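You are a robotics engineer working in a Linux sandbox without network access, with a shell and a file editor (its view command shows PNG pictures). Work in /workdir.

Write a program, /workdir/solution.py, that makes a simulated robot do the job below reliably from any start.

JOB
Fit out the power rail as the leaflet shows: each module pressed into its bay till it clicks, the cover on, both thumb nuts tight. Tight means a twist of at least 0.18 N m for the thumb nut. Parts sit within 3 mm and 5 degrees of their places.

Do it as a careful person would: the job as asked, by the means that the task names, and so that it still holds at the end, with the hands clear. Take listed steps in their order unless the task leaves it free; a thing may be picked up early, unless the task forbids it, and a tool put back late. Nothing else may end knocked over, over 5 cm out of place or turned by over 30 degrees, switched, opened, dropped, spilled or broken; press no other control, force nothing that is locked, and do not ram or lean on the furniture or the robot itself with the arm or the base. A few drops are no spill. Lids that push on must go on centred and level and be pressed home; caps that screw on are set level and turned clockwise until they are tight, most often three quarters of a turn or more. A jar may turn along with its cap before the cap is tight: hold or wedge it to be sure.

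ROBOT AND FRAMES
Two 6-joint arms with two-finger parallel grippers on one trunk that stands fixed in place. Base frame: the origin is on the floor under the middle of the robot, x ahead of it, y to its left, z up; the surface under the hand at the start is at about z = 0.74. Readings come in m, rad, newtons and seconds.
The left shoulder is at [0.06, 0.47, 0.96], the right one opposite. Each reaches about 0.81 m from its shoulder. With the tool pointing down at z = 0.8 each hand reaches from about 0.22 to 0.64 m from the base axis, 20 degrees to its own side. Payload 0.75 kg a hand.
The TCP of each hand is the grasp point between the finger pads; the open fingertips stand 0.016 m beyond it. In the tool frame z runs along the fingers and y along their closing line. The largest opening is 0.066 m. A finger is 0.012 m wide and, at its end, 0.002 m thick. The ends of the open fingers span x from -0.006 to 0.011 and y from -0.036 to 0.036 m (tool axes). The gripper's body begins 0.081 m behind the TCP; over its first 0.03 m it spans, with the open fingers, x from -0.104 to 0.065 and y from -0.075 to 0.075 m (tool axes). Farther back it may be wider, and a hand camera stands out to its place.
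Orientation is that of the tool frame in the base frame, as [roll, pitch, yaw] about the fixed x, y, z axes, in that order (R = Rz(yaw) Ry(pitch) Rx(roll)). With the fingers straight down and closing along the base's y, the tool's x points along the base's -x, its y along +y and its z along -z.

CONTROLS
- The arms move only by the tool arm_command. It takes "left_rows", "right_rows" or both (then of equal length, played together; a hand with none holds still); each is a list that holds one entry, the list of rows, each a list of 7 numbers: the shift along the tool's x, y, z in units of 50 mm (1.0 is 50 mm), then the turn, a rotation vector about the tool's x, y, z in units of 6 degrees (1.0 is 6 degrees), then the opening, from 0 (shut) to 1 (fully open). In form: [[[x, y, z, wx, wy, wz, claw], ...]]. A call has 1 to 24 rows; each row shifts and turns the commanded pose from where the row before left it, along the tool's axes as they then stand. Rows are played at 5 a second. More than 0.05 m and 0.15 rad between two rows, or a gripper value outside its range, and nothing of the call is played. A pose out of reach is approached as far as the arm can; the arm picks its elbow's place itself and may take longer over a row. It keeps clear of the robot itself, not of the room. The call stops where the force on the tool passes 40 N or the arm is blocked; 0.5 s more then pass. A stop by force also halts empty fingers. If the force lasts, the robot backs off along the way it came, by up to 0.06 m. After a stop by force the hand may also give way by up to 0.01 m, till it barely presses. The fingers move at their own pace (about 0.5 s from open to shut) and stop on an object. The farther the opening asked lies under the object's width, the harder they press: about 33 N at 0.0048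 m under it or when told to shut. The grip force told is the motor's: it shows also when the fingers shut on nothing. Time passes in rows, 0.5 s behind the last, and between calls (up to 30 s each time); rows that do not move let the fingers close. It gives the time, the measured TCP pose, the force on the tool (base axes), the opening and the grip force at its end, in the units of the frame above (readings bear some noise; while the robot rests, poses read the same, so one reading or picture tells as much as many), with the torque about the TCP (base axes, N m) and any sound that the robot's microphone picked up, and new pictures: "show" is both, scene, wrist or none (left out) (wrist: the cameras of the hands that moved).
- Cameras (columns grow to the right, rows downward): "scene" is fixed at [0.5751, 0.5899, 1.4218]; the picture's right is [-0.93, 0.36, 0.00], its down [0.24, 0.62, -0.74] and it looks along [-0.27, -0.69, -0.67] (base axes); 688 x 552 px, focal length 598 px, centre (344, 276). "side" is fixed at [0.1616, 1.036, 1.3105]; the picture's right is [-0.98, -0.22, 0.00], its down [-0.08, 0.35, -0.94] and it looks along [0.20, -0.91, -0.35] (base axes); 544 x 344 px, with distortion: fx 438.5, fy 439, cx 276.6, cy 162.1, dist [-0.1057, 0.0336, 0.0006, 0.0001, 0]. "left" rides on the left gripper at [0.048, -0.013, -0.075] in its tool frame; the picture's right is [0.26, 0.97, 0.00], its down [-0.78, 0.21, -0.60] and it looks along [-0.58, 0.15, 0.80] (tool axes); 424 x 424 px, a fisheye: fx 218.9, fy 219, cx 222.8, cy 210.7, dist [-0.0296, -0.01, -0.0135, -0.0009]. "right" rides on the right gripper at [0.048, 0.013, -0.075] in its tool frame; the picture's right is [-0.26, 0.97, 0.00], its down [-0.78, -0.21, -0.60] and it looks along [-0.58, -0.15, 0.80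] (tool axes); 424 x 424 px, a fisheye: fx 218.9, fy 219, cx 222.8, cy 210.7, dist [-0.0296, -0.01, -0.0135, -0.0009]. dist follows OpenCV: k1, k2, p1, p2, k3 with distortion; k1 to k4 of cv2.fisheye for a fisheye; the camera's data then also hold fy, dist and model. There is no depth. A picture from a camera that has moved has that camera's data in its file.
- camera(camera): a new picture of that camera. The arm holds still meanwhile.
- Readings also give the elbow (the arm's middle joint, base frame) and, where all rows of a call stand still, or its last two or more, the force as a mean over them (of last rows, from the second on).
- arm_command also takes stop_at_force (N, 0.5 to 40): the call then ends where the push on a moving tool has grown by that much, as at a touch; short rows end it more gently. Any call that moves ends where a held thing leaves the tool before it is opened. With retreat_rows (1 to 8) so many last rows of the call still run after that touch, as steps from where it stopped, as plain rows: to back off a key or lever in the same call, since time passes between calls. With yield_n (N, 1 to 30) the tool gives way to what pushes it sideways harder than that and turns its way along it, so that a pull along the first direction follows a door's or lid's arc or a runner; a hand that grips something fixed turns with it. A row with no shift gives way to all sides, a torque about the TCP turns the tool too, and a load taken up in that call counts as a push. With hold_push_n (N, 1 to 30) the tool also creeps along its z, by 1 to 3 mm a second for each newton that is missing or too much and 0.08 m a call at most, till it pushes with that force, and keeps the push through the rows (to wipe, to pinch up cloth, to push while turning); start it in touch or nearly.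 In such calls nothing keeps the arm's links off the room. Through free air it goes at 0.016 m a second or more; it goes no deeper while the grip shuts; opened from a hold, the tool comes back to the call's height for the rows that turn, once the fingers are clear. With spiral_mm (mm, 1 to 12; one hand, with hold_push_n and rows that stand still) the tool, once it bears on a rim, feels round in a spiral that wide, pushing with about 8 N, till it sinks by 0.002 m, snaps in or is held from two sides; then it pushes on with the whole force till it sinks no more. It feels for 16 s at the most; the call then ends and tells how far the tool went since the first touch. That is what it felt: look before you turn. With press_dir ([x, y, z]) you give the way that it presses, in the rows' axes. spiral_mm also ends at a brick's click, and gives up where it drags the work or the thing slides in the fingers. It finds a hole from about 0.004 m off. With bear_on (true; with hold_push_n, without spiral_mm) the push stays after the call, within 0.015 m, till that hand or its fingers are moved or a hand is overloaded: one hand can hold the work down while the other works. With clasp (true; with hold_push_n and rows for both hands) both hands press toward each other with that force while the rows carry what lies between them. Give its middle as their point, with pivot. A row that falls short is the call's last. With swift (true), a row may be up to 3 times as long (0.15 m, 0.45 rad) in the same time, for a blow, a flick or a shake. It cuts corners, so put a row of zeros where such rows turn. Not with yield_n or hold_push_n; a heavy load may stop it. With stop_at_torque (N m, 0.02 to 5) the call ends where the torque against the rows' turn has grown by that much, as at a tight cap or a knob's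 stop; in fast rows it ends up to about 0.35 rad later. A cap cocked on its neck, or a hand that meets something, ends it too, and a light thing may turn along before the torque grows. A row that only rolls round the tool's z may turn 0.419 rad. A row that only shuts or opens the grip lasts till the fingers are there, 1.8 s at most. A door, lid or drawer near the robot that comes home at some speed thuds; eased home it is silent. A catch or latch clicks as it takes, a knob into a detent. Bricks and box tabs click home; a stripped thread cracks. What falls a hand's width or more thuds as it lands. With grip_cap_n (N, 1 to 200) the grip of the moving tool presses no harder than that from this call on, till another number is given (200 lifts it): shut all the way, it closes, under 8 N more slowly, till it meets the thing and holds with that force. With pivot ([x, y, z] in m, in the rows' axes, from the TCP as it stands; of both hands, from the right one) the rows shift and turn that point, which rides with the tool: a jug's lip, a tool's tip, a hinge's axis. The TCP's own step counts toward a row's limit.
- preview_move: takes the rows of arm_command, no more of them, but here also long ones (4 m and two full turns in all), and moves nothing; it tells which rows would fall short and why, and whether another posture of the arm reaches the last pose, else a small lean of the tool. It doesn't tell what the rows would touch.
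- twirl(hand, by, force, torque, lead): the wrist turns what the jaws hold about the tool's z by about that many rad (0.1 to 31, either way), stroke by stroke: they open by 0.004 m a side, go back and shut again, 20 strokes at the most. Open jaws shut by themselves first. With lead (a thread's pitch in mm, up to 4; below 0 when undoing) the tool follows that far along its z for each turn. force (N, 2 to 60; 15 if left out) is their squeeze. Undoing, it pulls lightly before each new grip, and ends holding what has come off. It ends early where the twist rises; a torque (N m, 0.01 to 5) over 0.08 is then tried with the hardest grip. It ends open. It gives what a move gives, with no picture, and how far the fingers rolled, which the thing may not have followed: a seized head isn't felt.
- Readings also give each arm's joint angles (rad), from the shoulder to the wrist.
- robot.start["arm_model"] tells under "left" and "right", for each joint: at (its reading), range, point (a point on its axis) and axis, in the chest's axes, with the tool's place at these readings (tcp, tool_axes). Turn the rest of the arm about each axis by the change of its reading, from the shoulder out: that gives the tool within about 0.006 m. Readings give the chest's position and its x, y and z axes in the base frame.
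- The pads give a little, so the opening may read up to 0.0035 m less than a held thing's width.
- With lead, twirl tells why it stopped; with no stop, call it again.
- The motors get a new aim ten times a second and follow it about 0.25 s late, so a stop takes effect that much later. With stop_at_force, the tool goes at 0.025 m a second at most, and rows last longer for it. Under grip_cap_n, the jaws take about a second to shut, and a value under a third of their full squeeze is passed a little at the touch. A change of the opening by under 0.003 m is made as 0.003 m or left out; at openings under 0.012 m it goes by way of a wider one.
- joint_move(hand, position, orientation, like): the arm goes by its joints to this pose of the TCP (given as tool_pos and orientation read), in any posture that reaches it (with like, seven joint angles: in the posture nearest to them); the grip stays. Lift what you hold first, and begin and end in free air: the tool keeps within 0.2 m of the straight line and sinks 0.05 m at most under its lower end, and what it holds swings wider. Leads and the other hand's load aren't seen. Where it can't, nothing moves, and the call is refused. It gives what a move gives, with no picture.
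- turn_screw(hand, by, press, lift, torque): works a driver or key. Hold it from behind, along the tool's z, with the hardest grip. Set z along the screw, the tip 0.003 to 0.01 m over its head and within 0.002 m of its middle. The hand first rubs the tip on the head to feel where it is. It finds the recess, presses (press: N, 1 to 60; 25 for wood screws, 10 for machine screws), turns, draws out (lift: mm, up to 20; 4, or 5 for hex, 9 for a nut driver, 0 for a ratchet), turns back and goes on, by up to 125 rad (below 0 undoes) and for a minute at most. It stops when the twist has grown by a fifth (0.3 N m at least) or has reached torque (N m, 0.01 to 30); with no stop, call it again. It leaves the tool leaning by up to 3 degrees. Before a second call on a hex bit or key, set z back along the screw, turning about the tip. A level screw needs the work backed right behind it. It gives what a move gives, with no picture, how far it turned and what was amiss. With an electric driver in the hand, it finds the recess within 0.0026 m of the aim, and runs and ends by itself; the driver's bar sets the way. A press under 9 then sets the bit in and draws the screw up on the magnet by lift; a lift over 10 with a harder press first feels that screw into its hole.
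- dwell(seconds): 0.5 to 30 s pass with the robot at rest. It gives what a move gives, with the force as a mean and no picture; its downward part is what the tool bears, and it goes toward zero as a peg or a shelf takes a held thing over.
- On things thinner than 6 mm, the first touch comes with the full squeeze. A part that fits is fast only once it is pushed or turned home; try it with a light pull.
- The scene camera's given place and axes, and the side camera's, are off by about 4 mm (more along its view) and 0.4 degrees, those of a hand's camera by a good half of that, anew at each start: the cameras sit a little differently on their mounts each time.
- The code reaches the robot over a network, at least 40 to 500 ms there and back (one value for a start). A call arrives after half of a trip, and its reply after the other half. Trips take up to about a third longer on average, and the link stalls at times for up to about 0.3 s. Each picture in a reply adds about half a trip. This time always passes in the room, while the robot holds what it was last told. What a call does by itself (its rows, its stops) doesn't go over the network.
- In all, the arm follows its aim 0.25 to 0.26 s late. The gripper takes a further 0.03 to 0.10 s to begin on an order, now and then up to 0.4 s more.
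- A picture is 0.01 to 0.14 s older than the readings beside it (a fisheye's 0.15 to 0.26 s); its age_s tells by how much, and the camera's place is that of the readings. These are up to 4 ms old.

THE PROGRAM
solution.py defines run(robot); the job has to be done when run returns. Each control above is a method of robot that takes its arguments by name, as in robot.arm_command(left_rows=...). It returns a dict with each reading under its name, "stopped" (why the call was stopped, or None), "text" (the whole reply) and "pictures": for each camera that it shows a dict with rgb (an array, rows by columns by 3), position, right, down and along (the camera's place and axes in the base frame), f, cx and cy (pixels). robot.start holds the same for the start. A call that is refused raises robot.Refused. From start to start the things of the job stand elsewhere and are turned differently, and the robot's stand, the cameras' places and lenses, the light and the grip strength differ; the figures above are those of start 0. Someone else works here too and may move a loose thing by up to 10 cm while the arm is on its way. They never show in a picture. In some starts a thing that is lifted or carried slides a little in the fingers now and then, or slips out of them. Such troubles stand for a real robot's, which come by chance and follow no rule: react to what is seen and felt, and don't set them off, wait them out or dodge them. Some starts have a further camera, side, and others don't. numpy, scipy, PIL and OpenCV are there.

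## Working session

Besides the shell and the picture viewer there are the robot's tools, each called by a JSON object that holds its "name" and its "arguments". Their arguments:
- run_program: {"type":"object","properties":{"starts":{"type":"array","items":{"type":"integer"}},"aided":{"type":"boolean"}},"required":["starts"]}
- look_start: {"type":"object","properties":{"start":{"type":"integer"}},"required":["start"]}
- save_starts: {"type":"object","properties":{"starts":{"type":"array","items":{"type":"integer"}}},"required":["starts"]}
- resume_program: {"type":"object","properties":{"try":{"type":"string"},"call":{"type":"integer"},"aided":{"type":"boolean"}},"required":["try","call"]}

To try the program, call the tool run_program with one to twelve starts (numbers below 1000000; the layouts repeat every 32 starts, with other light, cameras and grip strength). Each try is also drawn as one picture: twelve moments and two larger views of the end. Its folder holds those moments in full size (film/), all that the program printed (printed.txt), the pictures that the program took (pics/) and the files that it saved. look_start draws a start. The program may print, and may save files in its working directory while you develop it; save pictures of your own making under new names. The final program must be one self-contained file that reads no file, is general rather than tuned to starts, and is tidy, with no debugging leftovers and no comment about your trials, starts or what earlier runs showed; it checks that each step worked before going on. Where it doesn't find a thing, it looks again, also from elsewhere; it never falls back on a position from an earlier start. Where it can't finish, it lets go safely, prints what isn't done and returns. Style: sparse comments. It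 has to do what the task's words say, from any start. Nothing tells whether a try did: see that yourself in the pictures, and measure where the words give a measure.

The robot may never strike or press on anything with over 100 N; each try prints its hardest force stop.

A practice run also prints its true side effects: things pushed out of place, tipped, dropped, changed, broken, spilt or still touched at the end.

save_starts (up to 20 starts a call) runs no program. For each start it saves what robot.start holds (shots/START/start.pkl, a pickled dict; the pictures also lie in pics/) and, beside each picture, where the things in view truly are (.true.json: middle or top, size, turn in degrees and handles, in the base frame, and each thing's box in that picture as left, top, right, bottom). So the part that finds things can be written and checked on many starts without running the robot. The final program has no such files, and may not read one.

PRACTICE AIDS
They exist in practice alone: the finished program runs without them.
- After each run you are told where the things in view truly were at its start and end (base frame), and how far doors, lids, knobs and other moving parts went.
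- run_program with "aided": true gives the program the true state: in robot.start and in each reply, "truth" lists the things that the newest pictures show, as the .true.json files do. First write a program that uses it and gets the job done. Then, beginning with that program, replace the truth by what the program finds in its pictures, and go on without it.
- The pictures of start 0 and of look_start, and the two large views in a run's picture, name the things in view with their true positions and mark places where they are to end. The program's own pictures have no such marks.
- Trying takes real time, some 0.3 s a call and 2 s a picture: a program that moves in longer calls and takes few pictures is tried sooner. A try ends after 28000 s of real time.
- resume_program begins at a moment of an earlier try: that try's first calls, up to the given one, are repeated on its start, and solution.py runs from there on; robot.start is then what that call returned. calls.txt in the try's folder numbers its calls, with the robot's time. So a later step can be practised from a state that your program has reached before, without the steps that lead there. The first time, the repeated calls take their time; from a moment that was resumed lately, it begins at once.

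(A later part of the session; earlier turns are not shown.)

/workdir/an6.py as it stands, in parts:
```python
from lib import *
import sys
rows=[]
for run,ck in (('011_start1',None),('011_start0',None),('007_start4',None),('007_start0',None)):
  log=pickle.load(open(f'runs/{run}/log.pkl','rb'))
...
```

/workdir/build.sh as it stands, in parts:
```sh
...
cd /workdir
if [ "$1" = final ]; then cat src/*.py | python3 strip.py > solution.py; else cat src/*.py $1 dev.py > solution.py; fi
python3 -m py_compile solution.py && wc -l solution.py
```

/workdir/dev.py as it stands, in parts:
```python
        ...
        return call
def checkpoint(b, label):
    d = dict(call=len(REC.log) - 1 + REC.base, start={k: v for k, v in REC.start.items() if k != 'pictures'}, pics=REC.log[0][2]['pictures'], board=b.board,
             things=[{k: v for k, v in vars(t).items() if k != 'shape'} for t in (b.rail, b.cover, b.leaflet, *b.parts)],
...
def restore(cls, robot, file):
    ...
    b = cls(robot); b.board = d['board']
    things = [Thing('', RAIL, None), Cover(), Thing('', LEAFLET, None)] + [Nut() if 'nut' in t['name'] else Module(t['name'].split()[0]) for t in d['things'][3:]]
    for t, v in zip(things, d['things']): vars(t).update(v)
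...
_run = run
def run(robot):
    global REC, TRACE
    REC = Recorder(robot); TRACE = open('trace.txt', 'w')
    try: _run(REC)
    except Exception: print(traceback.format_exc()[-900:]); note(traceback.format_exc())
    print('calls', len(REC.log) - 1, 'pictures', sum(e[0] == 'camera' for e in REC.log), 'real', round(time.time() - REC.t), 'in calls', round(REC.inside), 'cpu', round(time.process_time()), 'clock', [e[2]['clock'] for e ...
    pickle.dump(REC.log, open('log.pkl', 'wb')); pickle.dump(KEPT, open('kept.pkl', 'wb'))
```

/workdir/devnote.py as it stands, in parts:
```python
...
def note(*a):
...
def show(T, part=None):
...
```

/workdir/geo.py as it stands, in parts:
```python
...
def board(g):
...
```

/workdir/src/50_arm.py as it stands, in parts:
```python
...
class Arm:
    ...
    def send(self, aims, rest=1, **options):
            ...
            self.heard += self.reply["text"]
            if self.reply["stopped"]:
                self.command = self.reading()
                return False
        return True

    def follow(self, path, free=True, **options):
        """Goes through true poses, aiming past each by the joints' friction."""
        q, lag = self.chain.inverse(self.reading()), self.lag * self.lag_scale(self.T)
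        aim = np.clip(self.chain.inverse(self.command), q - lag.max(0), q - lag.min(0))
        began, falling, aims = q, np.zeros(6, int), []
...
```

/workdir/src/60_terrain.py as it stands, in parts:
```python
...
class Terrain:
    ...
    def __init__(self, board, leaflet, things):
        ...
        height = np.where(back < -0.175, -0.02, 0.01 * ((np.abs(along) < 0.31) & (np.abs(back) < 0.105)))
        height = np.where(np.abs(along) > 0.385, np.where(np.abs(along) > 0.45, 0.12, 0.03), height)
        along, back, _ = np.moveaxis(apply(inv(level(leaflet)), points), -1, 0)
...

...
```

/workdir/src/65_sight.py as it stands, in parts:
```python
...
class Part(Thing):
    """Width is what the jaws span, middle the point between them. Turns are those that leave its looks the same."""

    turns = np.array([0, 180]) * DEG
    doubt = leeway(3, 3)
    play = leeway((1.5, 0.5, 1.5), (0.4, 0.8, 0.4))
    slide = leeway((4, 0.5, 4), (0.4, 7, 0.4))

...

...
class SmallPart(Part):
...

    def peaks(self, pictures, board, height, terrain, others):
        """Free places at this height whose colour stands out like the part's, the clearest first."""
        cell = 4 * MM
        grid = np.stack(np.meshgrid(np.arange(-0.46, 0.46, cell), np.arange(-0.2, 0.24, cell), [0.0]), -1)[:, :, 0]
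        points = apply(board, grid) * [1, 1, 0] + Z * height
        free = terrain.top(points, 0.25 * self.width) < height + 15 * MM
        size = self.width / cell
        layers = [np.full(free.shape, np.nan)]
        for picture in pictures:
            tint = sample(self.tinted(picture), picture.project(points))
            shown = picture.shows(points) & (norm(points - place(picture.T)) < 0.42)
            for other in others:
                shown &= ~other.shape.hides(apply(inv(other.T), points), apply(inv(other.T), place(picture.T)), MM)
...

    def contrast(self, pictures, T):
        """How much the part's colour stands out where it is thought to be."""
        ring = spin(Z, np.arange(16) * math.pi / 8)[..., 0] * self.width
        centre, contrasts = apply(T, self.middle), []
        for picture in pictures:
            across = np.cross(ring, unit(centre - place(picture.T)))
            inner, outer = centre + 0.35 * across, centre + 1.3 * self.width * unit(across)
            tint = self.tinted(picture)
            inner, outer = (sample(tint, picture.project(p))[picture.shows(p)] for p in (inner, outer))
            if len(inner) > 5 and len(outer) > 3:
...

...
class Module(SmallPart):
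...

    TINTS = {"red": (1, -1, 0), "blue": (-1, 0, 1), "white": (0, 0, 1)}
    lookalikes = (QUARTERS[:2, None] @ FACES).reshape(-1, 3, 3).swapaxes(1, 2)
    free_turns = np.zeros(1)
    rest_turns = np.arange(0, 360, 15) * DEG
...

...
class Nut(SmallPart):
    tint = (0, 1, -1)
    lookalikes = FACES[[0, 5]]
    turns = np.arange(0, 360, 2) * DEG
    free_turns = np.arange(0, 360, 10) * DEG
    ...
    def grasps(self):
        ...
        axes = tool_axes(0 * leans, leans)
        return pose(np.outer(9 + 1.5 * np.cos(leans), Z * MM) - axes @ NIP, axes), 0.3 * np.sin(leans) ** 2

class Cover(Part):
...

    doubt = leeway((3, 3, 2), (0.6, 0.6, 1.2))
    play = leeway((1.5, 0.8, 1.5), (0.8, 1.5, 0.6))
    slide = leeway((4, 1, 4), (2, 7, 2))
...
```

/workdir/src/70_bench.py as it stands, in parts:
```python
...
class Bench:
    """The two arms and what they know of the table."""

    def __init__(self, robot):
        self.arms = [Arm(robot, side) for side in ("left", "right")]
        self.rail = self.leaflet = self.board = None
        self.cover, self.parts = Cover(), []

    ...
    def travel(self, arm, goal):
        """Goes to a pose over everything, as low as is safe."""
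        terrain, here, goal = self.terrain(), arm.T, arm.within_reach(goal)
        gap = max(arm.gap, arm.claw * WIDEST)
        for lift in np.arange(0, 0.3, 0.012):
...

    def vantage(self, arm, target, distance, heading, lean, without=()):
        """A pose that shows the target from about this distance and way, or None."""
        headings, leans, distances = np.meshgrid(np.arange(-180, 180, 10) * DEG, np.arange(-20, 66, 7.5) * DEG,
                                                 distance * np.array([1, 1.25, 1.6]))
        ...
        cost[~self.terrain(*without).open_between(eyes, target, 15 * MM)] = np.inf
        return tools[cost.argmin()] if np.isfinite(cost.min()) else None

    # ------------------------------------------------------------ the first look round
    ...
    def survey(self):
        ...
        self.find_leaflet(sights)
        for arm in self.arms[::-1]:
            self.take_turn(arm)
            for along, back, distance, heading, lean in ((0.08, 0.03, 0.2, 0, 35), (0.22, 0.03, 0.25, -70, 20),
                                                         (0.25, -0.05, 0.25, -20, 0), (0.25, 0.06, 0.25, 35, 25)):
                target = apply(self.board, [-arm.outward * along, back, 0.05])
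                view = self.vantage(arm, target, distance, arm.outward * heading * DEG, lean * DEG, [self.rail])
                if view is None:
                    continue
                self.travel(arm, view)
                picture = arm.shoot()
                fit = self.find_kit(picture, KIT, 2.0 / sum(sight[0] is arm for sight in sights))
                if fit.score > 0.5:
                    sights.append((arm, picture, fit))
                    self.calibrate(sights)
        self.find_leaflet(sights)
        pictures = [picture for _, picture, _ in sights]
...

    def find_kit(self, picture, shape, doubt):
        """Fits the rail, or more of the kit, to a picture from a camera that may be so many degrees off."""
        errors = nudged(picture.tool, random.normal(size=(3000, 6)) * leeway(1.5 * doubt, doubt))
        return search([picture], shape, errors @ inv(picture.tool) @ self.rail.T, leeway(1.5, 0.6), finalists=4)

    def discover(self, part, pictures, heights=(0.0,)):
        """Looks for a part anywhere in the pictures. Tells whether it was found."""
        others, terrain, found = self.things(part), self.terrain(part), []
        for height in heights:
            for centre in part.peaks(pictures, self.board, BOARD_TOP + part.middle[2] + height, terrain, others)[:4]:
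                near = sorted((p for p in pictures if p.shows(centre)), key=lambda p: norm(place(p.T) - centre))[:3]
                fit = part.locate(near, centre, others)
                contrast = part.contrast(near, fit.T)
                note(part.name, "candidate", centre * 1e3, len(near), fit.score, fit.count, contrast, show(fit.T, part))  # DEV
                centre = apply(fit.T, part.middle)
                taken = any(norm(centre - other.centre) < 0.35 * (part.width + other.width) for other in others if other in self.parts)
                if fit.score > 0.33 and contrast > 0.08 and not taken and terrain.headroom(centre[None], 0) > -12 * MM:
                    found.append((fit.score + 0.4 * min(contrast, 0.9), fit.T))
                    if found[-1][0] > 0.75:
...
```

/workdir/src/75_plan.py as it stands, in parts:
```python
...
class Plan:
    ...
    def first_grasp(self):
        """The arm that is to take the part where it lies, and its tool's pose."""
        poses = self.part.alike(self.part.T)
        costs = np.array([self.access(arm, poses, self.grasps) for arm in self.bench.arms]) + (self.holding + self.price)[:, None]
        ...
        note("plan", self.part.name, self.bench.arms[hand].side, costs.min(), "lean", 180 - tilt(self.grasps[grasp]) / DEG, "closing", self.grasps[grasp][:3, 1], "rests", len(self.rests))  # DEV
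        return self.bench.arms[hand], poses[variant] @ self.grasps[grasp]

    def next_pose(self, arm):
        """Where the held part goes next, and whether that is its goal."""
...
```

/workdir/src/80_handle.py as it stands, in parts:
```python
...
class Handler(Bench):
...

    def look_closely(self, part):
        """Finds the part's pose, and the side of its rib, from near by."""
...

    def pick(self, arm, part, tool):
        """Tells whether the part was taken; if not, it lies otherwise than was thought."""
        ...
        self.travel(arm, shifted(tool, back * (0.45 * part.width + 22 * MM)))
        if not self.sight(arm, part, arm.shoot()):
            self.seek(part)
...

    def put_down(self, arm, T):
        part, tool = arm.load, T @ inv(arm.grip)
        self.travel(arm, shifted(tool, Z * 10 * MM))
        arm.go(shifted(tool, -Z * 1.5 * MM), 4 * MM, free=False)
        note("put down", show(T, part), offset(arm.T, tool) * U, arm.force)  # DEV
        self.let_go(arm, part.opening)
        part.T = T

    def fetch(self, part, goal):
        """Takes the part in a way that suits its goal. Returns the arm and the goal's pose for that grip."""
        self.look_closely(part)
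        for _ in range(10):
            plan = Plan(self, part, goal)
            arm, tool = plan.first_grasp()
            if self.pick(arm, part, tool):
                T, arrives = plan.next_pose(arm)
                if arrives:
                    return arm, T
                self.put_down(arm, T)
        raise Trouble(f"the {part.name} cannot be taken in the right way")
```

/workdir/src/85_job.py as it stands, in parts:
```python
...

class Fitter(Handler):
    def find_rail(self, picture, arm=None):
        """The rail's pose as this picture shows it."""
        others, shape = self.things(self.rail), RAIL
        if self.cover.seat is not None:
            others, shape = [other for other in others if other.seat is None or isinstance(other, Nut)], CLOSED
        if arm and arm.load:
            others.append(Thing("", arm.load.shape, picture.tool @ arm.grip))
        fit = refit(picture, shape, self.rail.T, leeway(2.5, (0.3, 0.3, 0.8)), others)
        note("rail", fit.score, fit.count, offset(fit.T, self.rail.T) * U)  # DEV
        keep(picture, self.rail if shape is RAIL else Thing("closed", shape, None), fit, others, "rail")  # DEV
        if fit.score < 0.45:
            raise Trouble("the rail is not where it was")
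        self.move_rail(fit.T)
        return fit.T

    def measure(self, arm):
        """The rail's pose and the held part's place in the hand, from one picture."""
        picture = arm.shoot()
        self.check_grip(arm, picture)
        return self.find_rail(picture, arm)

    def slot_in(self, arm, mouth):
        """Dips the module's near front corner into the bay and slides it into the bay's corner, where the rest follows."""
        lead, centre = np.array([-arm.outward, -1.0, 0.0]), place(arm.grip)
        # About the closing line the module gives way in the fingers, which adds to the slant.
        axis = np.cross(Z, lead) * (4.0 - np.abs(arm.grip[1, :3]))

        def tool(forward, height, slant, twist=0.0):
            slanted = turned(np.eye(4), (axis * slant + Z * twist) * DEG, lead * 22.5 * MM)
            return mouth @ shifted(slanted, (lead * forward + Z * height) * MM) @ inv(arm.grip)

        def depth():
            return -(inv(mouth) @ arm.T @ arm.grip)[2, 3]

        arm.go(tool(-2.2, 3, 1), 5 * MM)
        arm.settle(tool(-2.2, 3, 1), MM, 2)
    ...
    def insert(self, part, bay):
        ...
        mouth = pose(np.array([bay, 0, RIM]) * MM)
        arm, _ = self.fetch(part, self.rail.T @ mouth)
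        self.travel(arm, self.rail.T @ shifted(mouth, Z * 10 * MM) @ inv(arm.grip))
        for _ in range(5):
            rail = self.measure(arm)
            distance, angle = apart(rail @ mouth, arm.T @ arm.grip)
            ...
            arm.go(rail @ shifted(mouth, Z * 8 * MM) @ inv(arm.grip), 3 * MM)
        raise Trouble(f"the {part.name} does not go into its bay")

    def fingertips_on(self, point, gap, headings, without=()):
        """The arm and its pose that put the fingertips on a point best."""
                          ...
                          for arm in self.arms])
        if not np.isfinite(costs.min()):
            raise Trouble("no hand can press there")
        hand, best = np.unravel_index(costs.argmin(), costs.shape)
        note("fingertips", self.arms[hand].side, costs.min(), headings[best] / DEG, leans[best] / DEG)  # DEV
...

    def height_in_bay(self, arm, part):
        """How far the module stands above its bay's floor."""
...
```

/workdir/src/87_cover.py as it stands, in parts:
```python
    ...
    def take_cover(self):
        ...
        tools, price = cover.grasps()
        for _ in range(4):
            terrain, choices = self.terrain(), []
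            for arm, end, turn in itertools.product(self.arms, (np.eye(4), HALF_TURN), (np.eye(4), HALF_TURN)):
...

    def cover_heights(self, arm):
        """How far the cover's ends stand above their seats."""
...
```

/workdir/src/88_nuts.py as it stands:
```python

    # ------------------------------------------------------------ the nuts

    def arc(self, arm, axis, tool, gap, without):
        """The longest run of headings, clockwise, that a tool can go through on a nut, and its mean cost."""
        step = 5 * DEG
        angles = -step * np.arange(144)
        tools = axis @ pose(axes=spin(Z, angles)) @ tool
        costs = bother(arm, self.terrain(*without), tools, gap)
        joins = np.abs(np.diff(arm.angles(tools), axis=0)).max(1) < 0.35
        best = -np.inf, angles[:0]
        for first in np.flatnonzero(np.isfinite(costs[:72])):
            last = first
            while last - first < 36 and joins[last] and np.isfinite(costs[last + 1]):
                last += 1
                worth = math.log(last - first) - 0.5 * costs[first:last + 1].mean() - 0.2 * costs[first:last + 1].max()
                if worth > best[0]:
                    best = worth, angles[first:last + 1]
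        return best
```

View /workdir/v/a.png

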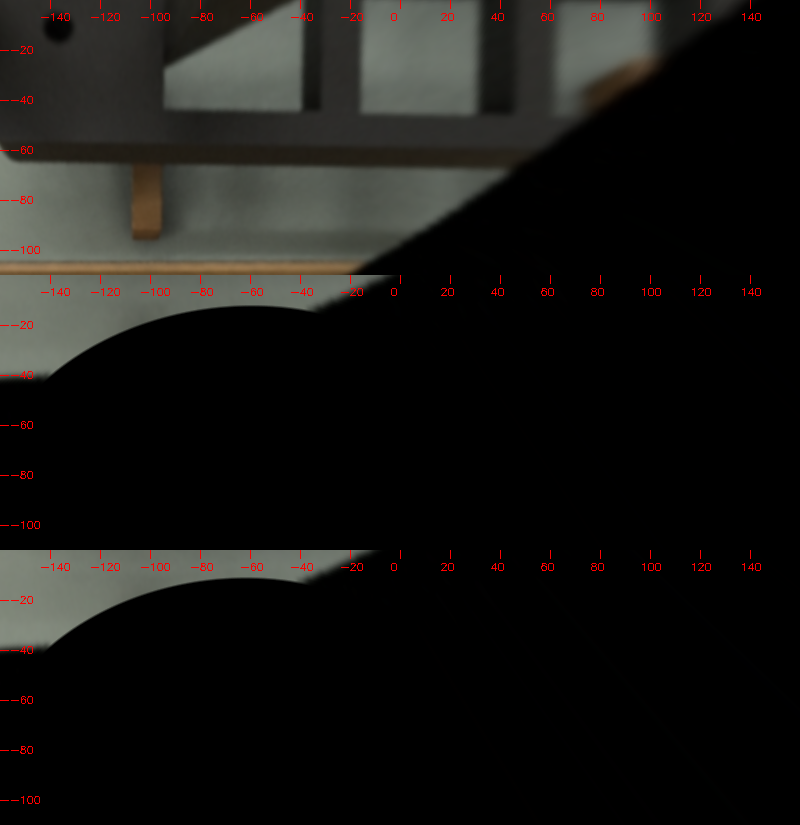

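```bash
cd /workdir; cp -r src src_ctx4; python3 - <<'E'
from ed import *
sub('60_terrain.py',('''        height = np.where(np.abs(along) > 0.385,''','''        height = np.where((np.abs(np.abs(along) - 0.1) < 0.006) & (np.abs(back + 0.058) < 0.035), 0.022, height)
        height = np.where(np.abs(along) > 0.385,'''))

sub('50_arm.py',('''            if self.reply["stopped"]:
                self.command = self.reading()
                return False
''','''            if self.reply["stopped"]:
                self.command = self.reading()
            if self.load and self.gap < 8 * MM:
                part, self.load = self.load, None
                part.T = self.T @ self.grip
                raise Trouble(f"the {part.name} slipped out")
            if self.reply["stopped"]:
                return False
'''))

sub('65_sight.py',
('''    """Width is what the jaws span, middle the point between them. Turns are those that leave its looks the same."""

    turns = np.array([0, 180]) * DEG
''','''    """Width is what the jaws span, middle the point between them. Turns are those that leave its looks the same.

    Travel is how far above its home it is already guided by the rail."""

    turns = np.array([0, 180]) * DEG
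'''),
('''    TINTS = {"red": (1, -1, 0), "blue": (-1, 0, 1), "white": (0, 0, 1)}
''','''    TINTS = {"red": (1, -1, 0), "blue": (-1, 0, 1), "white": (0, 0, 1)}
    travel = 22 * MM
'''),
('''    tint = (0, 1, -1)
''','''    tint = (0, 1, -1)
    travel = 12 * MM
'''),
('''    doubt = leeway((3, 3, 2), (0.6, 0.6, 1.2))
''','''    travel = 6 * MM
    doubt = leeway((3, 3, 2), (0.6, 0.6, 1.2))
'''),
('''    def contrast(self, pictures, T):
        return 1.0

    def locate(self, pictures, centre, others):
        """The cover's pose, if it is within about a decimetre of the given place."""
        count = 20000
        guesses = nudged(shifted(level(self.T), centre - self.centre), random.normal(size=(count, 6)) * leeway((50, 50, 6), (2, 2, 10)))
        return search(pictures, self.shape, guesses, leeway(3, 1.2), others, (6, 4, 3, 2))
''','''    def peaks(self, pictures, board, height, terrain, others):
        """It is large enough to be looked for from the board's middle."""
        return [place(board) * [1, 1, 0] + Z * height]

    def contrast(self, pictures, T):
        return 1.0

    def locate(self, pictures, centre, others):
        """The cover's pose, if it lies roughly along the rail within about a decimetre of the given place."""
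        guesses = nudged(pose(centre, QUARTERS[3]), random.normal(size=(40000, 6)) * leeway((60, 80, 8), (3, 3, 12)))
        return search(pictures, self.shape, guesses, leeway(3, 1.2), others, (6, 4, 3, 2))
'''),
('np.outer(9 + 1.5 * np.cos(leans), Z * MM)','np.outer(9 + 1.5 * np.cos(leans), Z * MM)'))

sub('70_bench.py',
('''    """The two arms and what they know of the table."""

''','''    """The two arms and what they know of the table."""

    # Views of an arm's half of the board: how far out and back, then distance, heading and lean.
    ROUND = ((0.08, 0.03, 0.2, 0, 35), (0.22, 0.03, 0.25, -70, 20), (0.25, -0.05, 0.25, -20, 0), (0.25, 0.06, 0.25, 35, 25))

'''),
('''        """Goes to a pose over everything, as low as is safe."""
        terrain, here, goal = self.terrain(), arm.T, arm.within_reach(goal)
''','''        """Goes to a pose over everything, as low as is safe. An empty hand allows for parts that have been moved."""
        terrain, here, goal = self.terrain(), arm.T, arm.within_reach(goal)
        if not arm.load and apart(here, goal)[0] > 0.06:
            terrain.height = np.maximum(terrain.height, np.float32(BOARD_TOP + MODULE_TOP * MM))
'''),
('''    def vantage(self, arm, target, distance, heading, lean, without=()):
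        """A pose that shows the target from about this distance and way, or None."""
''','''    def nearest_arm(self, point):
        return min(self.arms, key=lambda arm: norm(point - arm.chain.shoulder))

    def view(self, arm, target, distance, heading, lean, without=()):
        """A picture of the target from about this distance and way, or None where the hand cannot get there."""
'''),
('''        return tools[cost.argmin()] if np.isfinite(cost.min()) else None
''','''        if not np.isfinite(cost.min()):
            return None
        self.take_turn(arm)
        self.travel(arm, tools[cost.argmin()])
        return arm.shoot()

    def round_views(self):
        return [(arm, apply(self.board, [-arm.outward * out, back, 0.05]), distance, arm.outward * heading * DEG, lean * DEG)
                for arm in self.arms[::-1] for out, back, distance, heading, lean in self.ROUND]
'''),
('''        for arm in self.arms[::-1]:
            self.take_turn(arm)
            for along, back, distance, heading, lean in ((0.08, 0.03, 0.2, 0, 35), (0.22, 0.03, 0.25, -70, 20),
                                                         (0.25, -0.05, 0.25, -20, 0), (0.25, 0.06, 0.25, 35, 25)):
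                target = apply(self.board, [-arm.outward * along, back, 0.05])
                view = self.vantage(arm, target, distance, arm.outward * heading * DEG, lean * DEG, [self.rail])
                if view is None:
                    continue
                self.travel(arm, view)
                picture = arm.shoot()
                fit = self.find_kit(picture, KIT, 2.0 / sum(sight[0] is arm for sight in sights))
                if fit.score > 0.5:
                    sights.append((arm, picture, fit))
                    self.calibrate(sights)
''','''        for arm, *way in self.round_views():
            picture = self.view(arm, *way, [self.rail])
            fit = picture and self.find_kit(picture, 2.0 / sum(sight[0] is arm for sight in sights))
            note("kit", arm.side, fit and fit.score, fit and fit.count)  # DEV
            if fit and fit.score > 0.5:
                sights.append((arm, picture, fit))
                self.calibrate(sights)
'''),
('''    def find_kit(self, picture, shape, doubt):
        """Fits the rail, or more of the kit, to a picture from a camera that may be so many degrees off."""
''','''    def find_kit(self, picture, doubt):
        """Fits the kit to a picture from a camera that may be so many degrees off."""
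'''),
('search([picture], shape, errors','search([picture], KIT, errors'),
('''    def discover(self, part, pictures, heights=(0.0,)):
        """Looks for a part anywhere in the pictures. Tells whether it was found."""
        others, terrain, found = self.things(part), self.terrain(part), []
''','''    def discover(self, part, pictures, heights=(0.0,), refuted=()):
        """Looks for a part anywhere in the pictures but at the refuted places. Tells whether it was found."""
        others, terrain, found = self.things(part), self.terrain(part), []
        taken = [*refuted, *(other.centre for other in others if other in self.parts)]
'''),
('''                taken = any(norm(centre - other.centre) < 0.35 * (part.width + other.width) for other in others if other in self.parts)
                if fit.score > 0.33 and contrast > 0.08 and not taken and terrain.headroom(centre[None], 0) > -12 * MM:
''','''                free = terrain.headroom(centre[None], 0) > -12 * MM and all(norm(centre - at) > 15 * MM for at in taken)
                if fit.score > 0.33 and contrast > 0.08 and free:
'''),
('''                fit = part.locate(near, centre, others)
''','''                if not near:
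                    continue
                fit = part.locate(near, centre, others)
'''))

sub('75_plan.py',
('''        """The arm that is to take the part where it lies, and its tool's pose."""
''','''        """The cost from where the part lies, the arm that is to take it there and its tool's pose."""
'''),
('''        if not np.isfinite(costs.min()):
            raise Trouble(f"no hand can take the {self.part.name}")
''',''),
('return self.bench.arms[hand], poses[variant]','return costs.min(), self.bench.arms[hand], poses[variant]'))
cut('75_plan.py','    def next_pose(self, arm):',None,'''    def best_rest(self, arm):
        """The cost by way of the best spot to put the held part down, and its pose there."""
        access = self.access(arm, self.rests, inv(arm.grip)[None])[:, 0]
        costs = access + np.minimum(self.lying, 100 + self.risk)[self.groups]
        if not np.isfinite(costs).any():
            return np.inf, None
        return costs.min(), self.rests[costs.argmin()]

    def arrives(self, arm):
        """Whether the held part should go straight to its goal."""
        cost = self.arrival(arm, inv(arm.grip)[None]).min()
        note("next", cost, self.best_rest(arm)[0])  # DEV
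        return cost < self.best_rest(arm)[0]
''')

cut('80_handle.py','    def look_closely(self, part):','    def pick(self','''    def find(self, part):
        if part.T is None or not self.look_closely(part):
            self.seek(part)

    def look_closely(self, part):
        """Finds the part's pose, and the side of its rib, from near by. Tells whether it is about where it was."""
        arm = self.nearest_arm(part.centre)
        toward = part.centre - arm.chain.shoulder
        if isinstance(part, Module):
            toward = part.T[:3, 1] * np.sign(part.T[:3, 1] @ toward)
        picture = self.view(arm, part.centre, 0.135 + 0.4 * part.width, math.atan2(toward[1], toward[0]), 30 * DEG, [part])
        return picture is None or self.sight(part, picture, isinstance(part, SmallPart))

    def sight(self, part, picture, afresh=False):
        """Takes the part's pose from a picture. Tells whether it is there."""
        others = self.things(part)
        fit = refit(picture, part.shape, part.T, part.doubt, others)
        if isinstance(part, SmallPart) and (afresh or fit.score < 0.55):
            fit = max(fit, part.locate([picture], part.centre, others), key=lambda fit: fit.score + 0.02 * fit.T[2, 2])
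        contrast = part.contrast([picture], fit.T)
        note("sight", part.name, fit.score, fit.count, "contrast", contrast, show(fit.T, part), "moved", (apply(fit.T, part.middle) - part.centre) * 1e3)  # DEV
        keep(picture, part, fit, others, "sight")  # DEV
        if fit.score < 0.42 or contrast < 0.03:
            return False
        part.update(part.at_rest(fit.T))
        part.weigh_rib(picture, others)
        note("   rib now", getattr(part, "rib", 0), show(part.T, part))  # DEV
        return True

    def seek(self, part):
        """Looks for a part round the place where it was, then all over the board."""
        note("SEEK", part.name)  # DEV
        views, pictures, refuted = self.round_views(), [], []
        if part.T is not None:
            target = place(part.T) * [1, 1, 0] + Z * (BOARD_TOP + 0.04)
            arm = self.nearest_arm(target)
            views.sort(key=lambda view: view[0] is not arm)
            views = [(arm, target, 0.24, arm.outward * heading * DEG, 15 * DEG) for heading in (-20, -90, 40)] + views
        part.T = part.seat = None
        for view in views:
            picture = self.view(*view, [self.rail])
            if picture is None:
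                continue
            pictures.append(picture)
            if self.discover(part, pictures, np.array([0, RIM, BLOCK + COVER_TOP]) * MM, refuted):
                centre = part.centre
                if self.look_closely(part):
                    return
                refuted.append(centre)
                part.T = None
        raise Trouble(f"the {part.name} is not in sight")

''')
sub('80_handle.py',('self.sight(arm, part, arm.shoot())','self.sight(part, arm.shoot())'))
cut('80_handle.py','    def put_down(self',None,'''    def put_down(self, arm, T):
        part = arm.load
        if T is None:
            raise Trouble(f"there is no spot for the {part.name}")
        tool = T @ inv(arm.grip)
        self.travel(arm, shifted(tool, Z * 10 * MM))
        arm.go(shifted(tool, -Z * 1.5 * MM), 4 * MM, free=False)
        note("put down", show(T, part), offset(arm.T, tool) * U, arm.force)  # DEV
        self.let_go(arm, part.opening)
        part.T = T

    def take(self, part, goal):
        """Takes the part as the best plan for its goal has it. Returns the arm and the plan."""
        for _ in range(4):
            plan = Plan(self, part, goal)
            cost, arm, tool = plan.first_grasp()
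            if not np.isfinite(cost):
                raise Trouble(f"no hand can take the {part.name}")
            if self.pick(arm, part, tool):
                return arm, plan
        raise Trouble(f"the {part.name} cannot be taken")

    def fetch(self, part, goal):
        """Takes the part till it is held in a way that suits its goal. Returns the arm."""
        for _ in range(6):
            arm, plan = self.take(part, goal)
            if plan.arrives(arm):
                return arm
            self.put_down(arm, plan.best_rest(arm)[1])
        raise Trouble(f"the {part.name} cannot be taken in the right way")

    def put_aside(self, arm):
        """Puts the held part on a free spot, the cover back on its bars."""
        part, held = arm.load, arm.T @ arm.grip
        if part is self.cover:
            rests = self.board @ pose(COVER_AT - BOARD_AT, QUARTERS[::2])
            self.put_down(arm, rests[apart(rests, held)[1].argmin()])
        else:
            part.T = held
            self.put_down(arm, Plan(self, part, self.rail.T @ pose(Z * STUD_TOP * MM)).best_rest(arm)[1])
''')

cut('85_job.py','class Fitter(Handler):','    def measure(self','''class Fitter(Handler):
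    def find_rail(self, picture, arm=None):
        """The rail's pose as this picture shows it."""
        others = self.things(self.rail)
        if arm and arm.load:
            others.append(Thing("", arm.load.shape, picture.tool @ arm.grip))
        fit = refit(picture, self.rail.shape, self.rail.T, leeway(2.5, (0.3, 0.3, 0.8)), others)
        note("rail", fit.score, fit.count, offset(fit.T, self.rail.T) * U)  # DEV
        keep(picture, self.rail if self.rail.shape is RAIL else Thing("closed", CLOSED, None), fit, others, "rail")  # DEV
        if fit.score < 0.45:
            raise Trouble("the rail is not where it was")
        self.move_rail(fit.T)
        return fit.T

    def look_at_rail(self):
        """Finds the rail from a distance, also where it has been moved."""
        target = place(self.rail.T) + Z * RIM * MM
        nearest = self.nearest_arm(target)
        for arm in (nearest, self.other(nearest)):
            picture = self.view(arm, target, 0.22, 0, 30 * DEG, self.things())
            if picture is None:
                continue
            others = self.things(self.rail)
            fit = refit(picture, self.rail.shape, self.rail.T, leeway(4, (0.5, 0.5, 1.5)), others)
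            if fit.score < 0.5:
                guesses = nudged(self.rail.T, random.normal(size=(30000, 6)) * leeway((45, 45, 2), (0.3, 0.3, 10)))
                far = search([picture], self.rail.shape, guesses, leeway(3, 1), spreads=(6, 4, 3, 2))
                fit = far if far.score > fit.score + 0.05 else fit
            note("rail from afar", fit.score, fit.count, offset(fit.T, self.rail.T) * U)  # DEV
            keep(picture, self.rail if self.rail.shape is RAIL else Thing("closed", CLOSED, None), fit, others, "rail")  # DEV
            if fit.score > 0.4:
                self.move_rail(fit.T)
                return
        raise Trouble("the rail is not in sight")

''')
sub('85_job.py',
('''    def slot_in(self''','''    def part_for(self, name, home):
        """The nearest part of that name that is not fitted elsewhere."""
        free = [part for part in self.parts if part.name == name and (part.seat is None or apart(part.seat, home)[0] < 0.04)]
        return min(free, key=lambda part: np.inf if part.T is None else apart(part.T, self.rail.T @ home)[0])

    def sits(self, part, home):
        """Finds the part and tells whether it already sits over its home."""
        self.find(part)
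        found = inv(self.rail.T) @ part.T
        miss = place(found) - place(home)
        guided = norm(miss[:2]) < 5 * MM and miss[2] < part.travel and tilt(found) < 10 * DEG
        part.seat = shifted(home, Z * max(miss[2], 0)) if guided else None
        return guided

    def fingertips_on(self, point, gap, headings):
        """The arm, its pose and its fingertip's corner that suit best to press on a point."""
        headings, leans = (v.ravel() for v in np.meshgrid(headings, np.arange(-45, 70, 5) * DEG))
        axes = self.rail.T[:3, :3] @ tool_axes(headings, leans)
        corners = TIP + np.outer(np.sign(leans), X * 5.25 * MM)
        tools = pose(point - (axes @ corners[..., None])[..., 0], axes)
        terrain = self.terrain()
        costs = np.array([bother(arm, terrain, shifted(tools, Z * 4 * MM), gap) + leans ** 2 + 0.2 * (leans < 0)
                          + 10 * np.maximum(arm.angles(tools)[:, 1] - 1.0, 0) + 0.3 * (norm(place(arm.T) - point) > 0.15)
                          for arm in self.arms])
        if not np.isfinite(costs.min()):
            raise Trouble("no hand can press there")
        hand, best = np.unravel_index(costs.argmin(), costs.shape)
        note("fingertips", self.arms[hand].side, costs.min(), headings[best] / DEG, leans[best] / DEG)  # DEV
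        return self.arms[hand], tools[best], corners[best]

    # ------------------------------------------------------------ the modules

    def slot_in(self'''),
('arm, _ = self.fetch(part, self.rail.T @ mouth)','arm = self.fetch(part, self.rail.T @ mouth)'),
('for _ in range(5):\n            rail','for _ in range(4):\n            rail'),
('''        raise Trouble(f"the {part.name} does not go into its bay")
''','''        part.rib -= 2
        raise Trouble(f"the {part.name} does not go into its bay")
'''))
s=open('src/85_job.py').read()
i=s.rindex('    def fingertips_on('); j=s.index('    def height_in_bay')
s=s[:i]+s[j:]+'''
    def fit_module(self, colour, bay):
        home = pose(np.array([bay, 0, FLOOR]) * MM)
        part = self.part_for(colour + " module", home)
        if not self.sits(part, home):
            self.insert(part, bay)
        if not any(self.press_home(part) for _ in range(2)):
            raise Trouble(f"the {part.name} does not click home")
'''
open('src/85_job.py','w').write(s)

cut('87_cover.py','    def cover_heights(self',None,'''    def put_cover_on(self):
        arm, turn = self.take_cover()
        for _ in range(4):
            self.travel(arm, self.rail.T @ shifted(turn, Z * (STUD_TOP + 35) * MM) @ inv(arm.grip))
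            if self.thread_cover(arm, turn):
                self.let_go(arm, self.cover.width + 5 * MM)
                self.cover.seat = pose(Z * BLOCK * MM)
                self.move_rail(self.rail.T)
                return
            arm.go(shifted(arm.T, Z * 20 * MM), 4 * MM, free=False)
        raise Trouble("the cover does not go over the studs")

    def cover_ends(self):
        """How far the cover's holes are from their places on the rail."""
        home, holes = self.rail.T @ pose(Z * BLOCK * MM), np.outer(STUDS, X * MM)
        picture = self.view(self.nearest_arm(place(home)), place(home), 0.18, 0, 40 * DEG, self.things())
        if picture is None:
            raise Trouble("the cover cannot be seen")
        others = self.things(self.cover)
        fit = refit(picture, COVER, shifted(home, Z * 3 * MM), leeway((2, 2, 5), (2, 1, 0.6)), others)
        keep(picture, self.cover, fit, others, "seat")  # DEV
        ends = apply(inv(home) @ fit.T, holes) - holes
        note("cover seat", fit.score, fit.count, ends * 1e3)  # DEV
        if fit.score < 0.4:
            raise Trouble("the cover is not on the rail")
        self.cover.T = fit.T
        return ends

    def fit_cover(self):
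        cover = self.cover
        if not self.sits(cover, pose(Z * BLOCK * MM)):
            self.put_cover_on()
        for _ in range(3):
            heights = self.cover_ends()[:, 2]
            if heights.max() < 3.5 * MM:
                self.rail.shape, self.parts = CLOSED, [part for part in self.parts if isinstance(part, Nut)]
                cover.T = cover.seat = None
                return
            point = apply(cover.T, np.array([0.86 * STUDS[heights.argmax()], 0, COVER_TOP]) * MM)
            arm, tool, corner = self.fingertips_on(point, 0.0, np.arange(70, 111, 10) * DEG)
            self.take_turn(arm)
            arm.open(0)
            self.travel(arm, shifted(tool, Z * 10 * MM))
            arm.bear(arm.line(arm.T, shifted(tool, -Z * 5 * MM), 3 * MM), -5 * Z, corner)
            arm.go(shifted(tool, Z * 25 * MM), 6 * MM, free=False)
            arm.open(cover.opening)
        raise Trouble("the cover does not go right down")
''')

open('src/88_nuts.py','w').write('''
    # ------------------------------------------------------------ the nuts

    SPREAD = 42 * MM
    TORQUES = (0.15, 0.22, 0.28, 0.28)

    def make_room(self, nut):
        """Moves a nut that could not well be taken once the rail is full."""
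        found = apply(inv(self.rail.T), nut.centre)
        if abs(found[0]) > 0.2 or abs(found[1]) > 0.1:
            return
        self.find(nut)
        goal = self.rail.T @ pose(np.array([STUDS[int(found[0] > 0)], 0, STUD_TOP]) * MM)
        self.rail.shape = CLOSED
        later = Plan(self, nut, goal)
        self.rail.shape = RAIL
        if later.first_grasp()[0] > Plan(self, nut, goal).first_grasp()[0] + 0.9:
            arm, _ = self.take(nut, goal)
            self.put_down(arm, later.best_rest(arm)[1])

    def arc(self, arm, terrain, axis, tool):
        """The best clockwise run of the tool round an upright axis: its worth, first heading and span."""
        step = 5 * DEG
        tools = axis @ pose(axes=spin(Z, -step * np.arange(108))) @ tool
        costs = bother(arm, terrain, tools, self.SPREAD) + 1.5 * (norm(arm.chain.wrist(tools)) > 0.585)
        costs[1:][np.abs(np.diff(arm.angles(tools), axis=0)).max(1) > 0.35] = np.inf
        runs = [(first, costs[first:first + count]) for first in range(72) for count in range(1, 35)]
        return max((math.log(len(run)) - 0.5 * run.mean() - 0.3 * run.max(), -step * first, step * (len(run) - 1))
                   for first, run in runs)

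    def stroke(self, arm, centre, span, torque):
        """Turns the gripped nut clockwise. Tells whether the twist reached the torque."""
        angles = np.linspace(0, -span, math.ceil(span / 0.14) + 1)
        path = turned(arm.T, np.outer(angles, Z), centre)
        arm.bear(path, -1.5 * Z, apply(inv(arm.T), centre), stop_at_torque=torque)
        return "torque" in (arm.reply["stopped"] or "")

    def feel_onto_stud(self, arm, top):
        """Lowers the held nut onto the stud's top, circling till it sinks. Tells whether it did."""
        def tool(height, aside=0.0):
            return shifted(top, (Z * height + aside) * MM) @ inv(arm.grip)

        arm.go(tool(3), 4 * MM)
        arm.settle(tool(3), 0.6 * MM, 2)
        note("   start", offset(arm.T, tool(0)) * U, arm.force)  # DEV
        ring = spin(Z, np.arange(11) * math.pi / 4)[..., 0]
        for path in (arm.line(arm.T, tool(-3), 1.5 * MM), *([tool(-3, radius * way) for way in ring] for radius in (1.0, 2.0))):
            arm.bear([*path, tool(-3)], -1.5 * Z, place(arm.grip))
            note("   feel", offset(arm.T, tool(0)) * U, arm.force)  # DEV
            if arm.T[2, 3] < tool(-1.8)[2, 3]:
                return True
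        return False

    def start_nut(self, nut, home):
        """Sets the nut on its stud and gives it a first turn."""
        top = shifted(home, Z * (STUD_TOP * MM - home[2, 3]))
        arm = self.fetch(nut, self.rail.T @ top)
        _, heading, span = self.arc(arm, self.terrain(), self.rail.T @ top, inv(arm.grip))
        note("first arc", heading / DEG, span / DEG, "lean", 180 - tilt(arm.grip) / DEG)  # DEV
        top = top @ pose(axes=spin(Z, heading))
        self.travel(arm, self.rail.T @ shifted(top, Z * 12 * MM) @ inv(arm.grip))
        for _ in range(4):
            self.feel_onto_stud(arm, self.measure(arm) @ top)
            rail = self.measure(arm)
            miss = place(inv(rail) @ arm.T @ arm.grip) - place(top)
            note("   on stud", miss * 1e3, tilt(arm.T @ arm.grip) / DEG)  # DEV
            if miss[2] < -1.5 * MM and norm(miss[:2]) < 2 * MM:
                break
            arm.go(shifted(arm.T, Z * 10 * MM), 3 * MM, free=False)
        else:
            raise Trouble("the thumb nut does not go onto its stud")
        upright = rail @ shifted(top, Z * miss[2])
        arm.bear(upright @ inv(arm.grip), -1.5 * Z, place(arm.grip))
        arm.load, nut.T, nut.seat = None, upright, shifted(top, Z * miss[2])
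        self.stroke(arm, nut.centre, span, self.TORQUES[0])
        arm.open(self.SPREAD)
        arm.go(shifted(arm.T, Z * 25 * MM))

    def height_on_stud(self, arm, nut, home):
        """How far the nut stands above the cover."""
        picture = arm.shoot()
        rail = self.find_rail(picture)
        others = self.things(nut)
        fit = refit(picture, NUT, rail @ nut.seat, leeway((1, 1, 1.5), 2), others)
        miss = place(inv(rail) @ fit.T) - place(home)
        note("nut", fit.score, fit.count, miss * 1e3, tilt(inv(rail) @ fit.T) / DEG)  # DEV
        keep(picture, nut, fit, others, "nut")  # DEV
        if fit.score < 0.4 or norm(miss[:2]) > 3 * MM:
            raise Trouble("the thumb nut is not on its stud")
        nut.seat = shifted(home, Z * max(miss[2], 0))
        nut.T = pose(place(fit.T), self.rail.T[:3, :3])
        return miss[2]

    def screw_down(self, nut, home):
        """Runs the nut down stroke by stroke, then tightens it in short strokes to one torque after the other."""
        terrain, tools = self.terrain(nut), shifted(nut.grasps()[0], Z * MM)
        tools = tools[(tools[:, 0, 2] > -0.01) & (tools[:, 2, 2] < -0.7)]
        choices = [(self.arc(arm, terrain, self.rail.T @ home, tool), arm, tool) for arm in self.arms for tool in tools]
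        (_, heading, span), arm, tool = max(choices, key=lambda choice: choice[0])
        note("arc", arm.side, heading / DEG, span / DEG, "lean", 180 - tilt(tool) / DEG)  # DEV
        if span < 15 * DEG:
            raise Trouble("no hand can turn the thumb nut")

        def around(turn, lift):
            return pose(place(nut.T) + Z * lift * MM, self.rail.T[:3, :3] @ spin(Z, heading - turn)) @ tool

        self.take_turn(arm)
        arm.open(self.SPREAD)
        self.travel(arm, around(0, 20))
        reached = slips = 0
        for _ in range(math.ceil(9 * 2 * math.pi / span) + 12):
            height = self.height_on_stud(arm, nut, home)
            arm.go(around(0, 0), 4 * MM)
            arm.settle(around(0, 0), 2.2 * MM, 2)
            note("   at", offset(arm.T, around(0, 0)) * U)  # DEV
            arm.open(0)
            if abs(arm.gap - nut.width + 1.5 * MM) > 2.5 * MM:
                arm.open(self.SPREAD)
                raise Trouble("the thumb nut cannot be gripped")
            began = arm.T
            stopped = self.stroke(arm, nut.centre, min(span, 50 * DEG) if reached else span, self.TORQUES[reached])
            turn = apart(arm.T, began)[1]
            note("   stroke", self.TORQUES[reached], stopped, turn / DEG, offset(arm.T, around(turn, 0))[:3] * 1e3, arm.gap * 1e3)  # DEV
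            reached += stopped and height < 1.5 * MM
            slips += reached > 1 and not stopped
            arm.open(self.SPREAD)
            if reached == len(self.TORQUES) or slips == 4:
                arm.go(shifted(arm.T, Z * 25 * MM))
                return
            arm.follow(around(np.linspace(turn, 0, math.ceil(turn / 0.14) + 1), 6))
        raise Trouble("the thumb nut does not come tight")

    def fit_nut(self, stud):
        home = pose(np.array([stud, 0, BLOCK + COVER_TOP]) * MM)
        nut = self.part_for("thumb nut", home)
        if not self.sits(nut, home):
            self.start_nut(nut, home)
        self.screw_down(nut, home)
''')

open('src/90_run.py','w').write('''
    # ------------------------------------------------------------ going on after trouble

    def withdraw(self):
        """Lifts the hands and puts down what they hold."""
        for arm in self.arms:
            if arm.T[2, 3] < BOARD_TOP + 0.12:
                arm.go(shifted(arm.T, Z * 40 * MM), 8 * MM, free=False)
            if arm.load:
                self.put_aside(arm)
            arm.open(max(arm.gap, self.SPREAD))

    def attempt(self, step, *arguments):
        for tries_left in range(7, -1, -1):
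            try:
                if tries_left < 7:
                    self.withdraw()
                    self.look_at_rail()
                return step(*arguments)
            except Trouble as trouble:
                note("TROUBLE", trouble)  # DEV
                if not tries_left:
                    raise
                print(f"Trying again, as {trouble}.")

    def prepare(self):
        for part in self.parts:
            if part.T is None:
                self.seek(part)
        for part in self.parts:
            if isinstance(part, Nut):
                self.make_room(part)

    def stand_back(self):
        """Leaves the hands empty and clear. What cannot be put aside is lowered till it touches."""
        try:
            self.withdraw()
        except Trouble:
            for arm in self.arms:
                if arm.load:
                    arm.load = None
                    arm.go(shifted(arm.T, Z * (BOARD_TOP + 10 * MM - arm.T[2, 3])), 6 * MM, free=False, stop_at_force=12)
                    arm.open(WIDEST)
                    arm.go(shifted(arm.T, Z * 60 * MM))
        for arm in self.arms if self.leaflet else ():
            self.park(arm)


def run(robot):
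    fitter = Fitter(robot)
    todo = [(f"the {colour} module of bay {k + 1}", fitter.fit_module, colour, BAYS[k]) for k, colour in enumerate(ORDER)]
    todo += [("the cover", fitter.fit_cover), ("the left thumb nut", fitter.fit_nut, STUDS[0]),
             ("the right thumb nut", fitter.fit_nut, STUDS[1])]
    try:
        fitter.survey()
        fitter.attempt(fitter.prepare)
        checkpoint(fitter, "survey")  # DEV
        while todo:
            fitter.attempt(*todo[0][1:])
            todo.pop(0)
            checkpoint(fitter, f"done{7 - len(todo)}")  # DEV
        print("The modules are home, the cover is on and both thumb nuts are tight.")
    except (Trouble, robot.Refused) as trouble:
        print(f"Stopped, as {trouble}. Not done: {', '.join(step[0] for step in todo)}.")
    try:
        fitter.stand_back()
    except (Trouble, robot.Refused) as trouble:
        print(f"The hands are not back at rest, as {trouble}.")
''')
s=open('dev.py').read()
s=s.replace("def checkpoint(b, label):\n    d = dict(","def checkpoint(b, label):\n    d = dict(closed=b.rail.shape is CLOSED, ")
s=s.replace("things = [Thing('', RAIL, None)","things = [Thing('', CLOSED if d.get('closed') else RAIL, None)")
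open('dev.py','w').write(s)
open('strip.py','w').write('''import sys
sys.stdout.write(''.join(l for l in sys.stdin if not l.rstrip().endswith('# DEV')))
''')
open('exp/whole.py','w').write('')
open('exp/n6.py','w').write('''def run(robot):
    b = restore(Fitter, robot, '015_start4/ck_cover.pkl')
    b.rail.T = shifted(b.rail.T, -Y * 3.9 * MM); b.move_rail(b.rail.T)
    b.parts[5].T = None
    b.attempt(b.fit_cover)
    b.attempt(b.prepare)
    checkpoint(b, 'ready')
    for stud in STUDS[::-1]:
        b.attempt(b.fit_nut, stud)
        checkpoint(b, f'nut{stud:.0f}')
    b.stand_back()
''')
E
grep -n "vantage\|next_pose\|cover_heights" src/*; ./build.sh exp/n6.py; python3 -m pyflakes solution.py 2>&1 | head
```

```text
2042 solution.py
python3.13: No module named pyflakes
```

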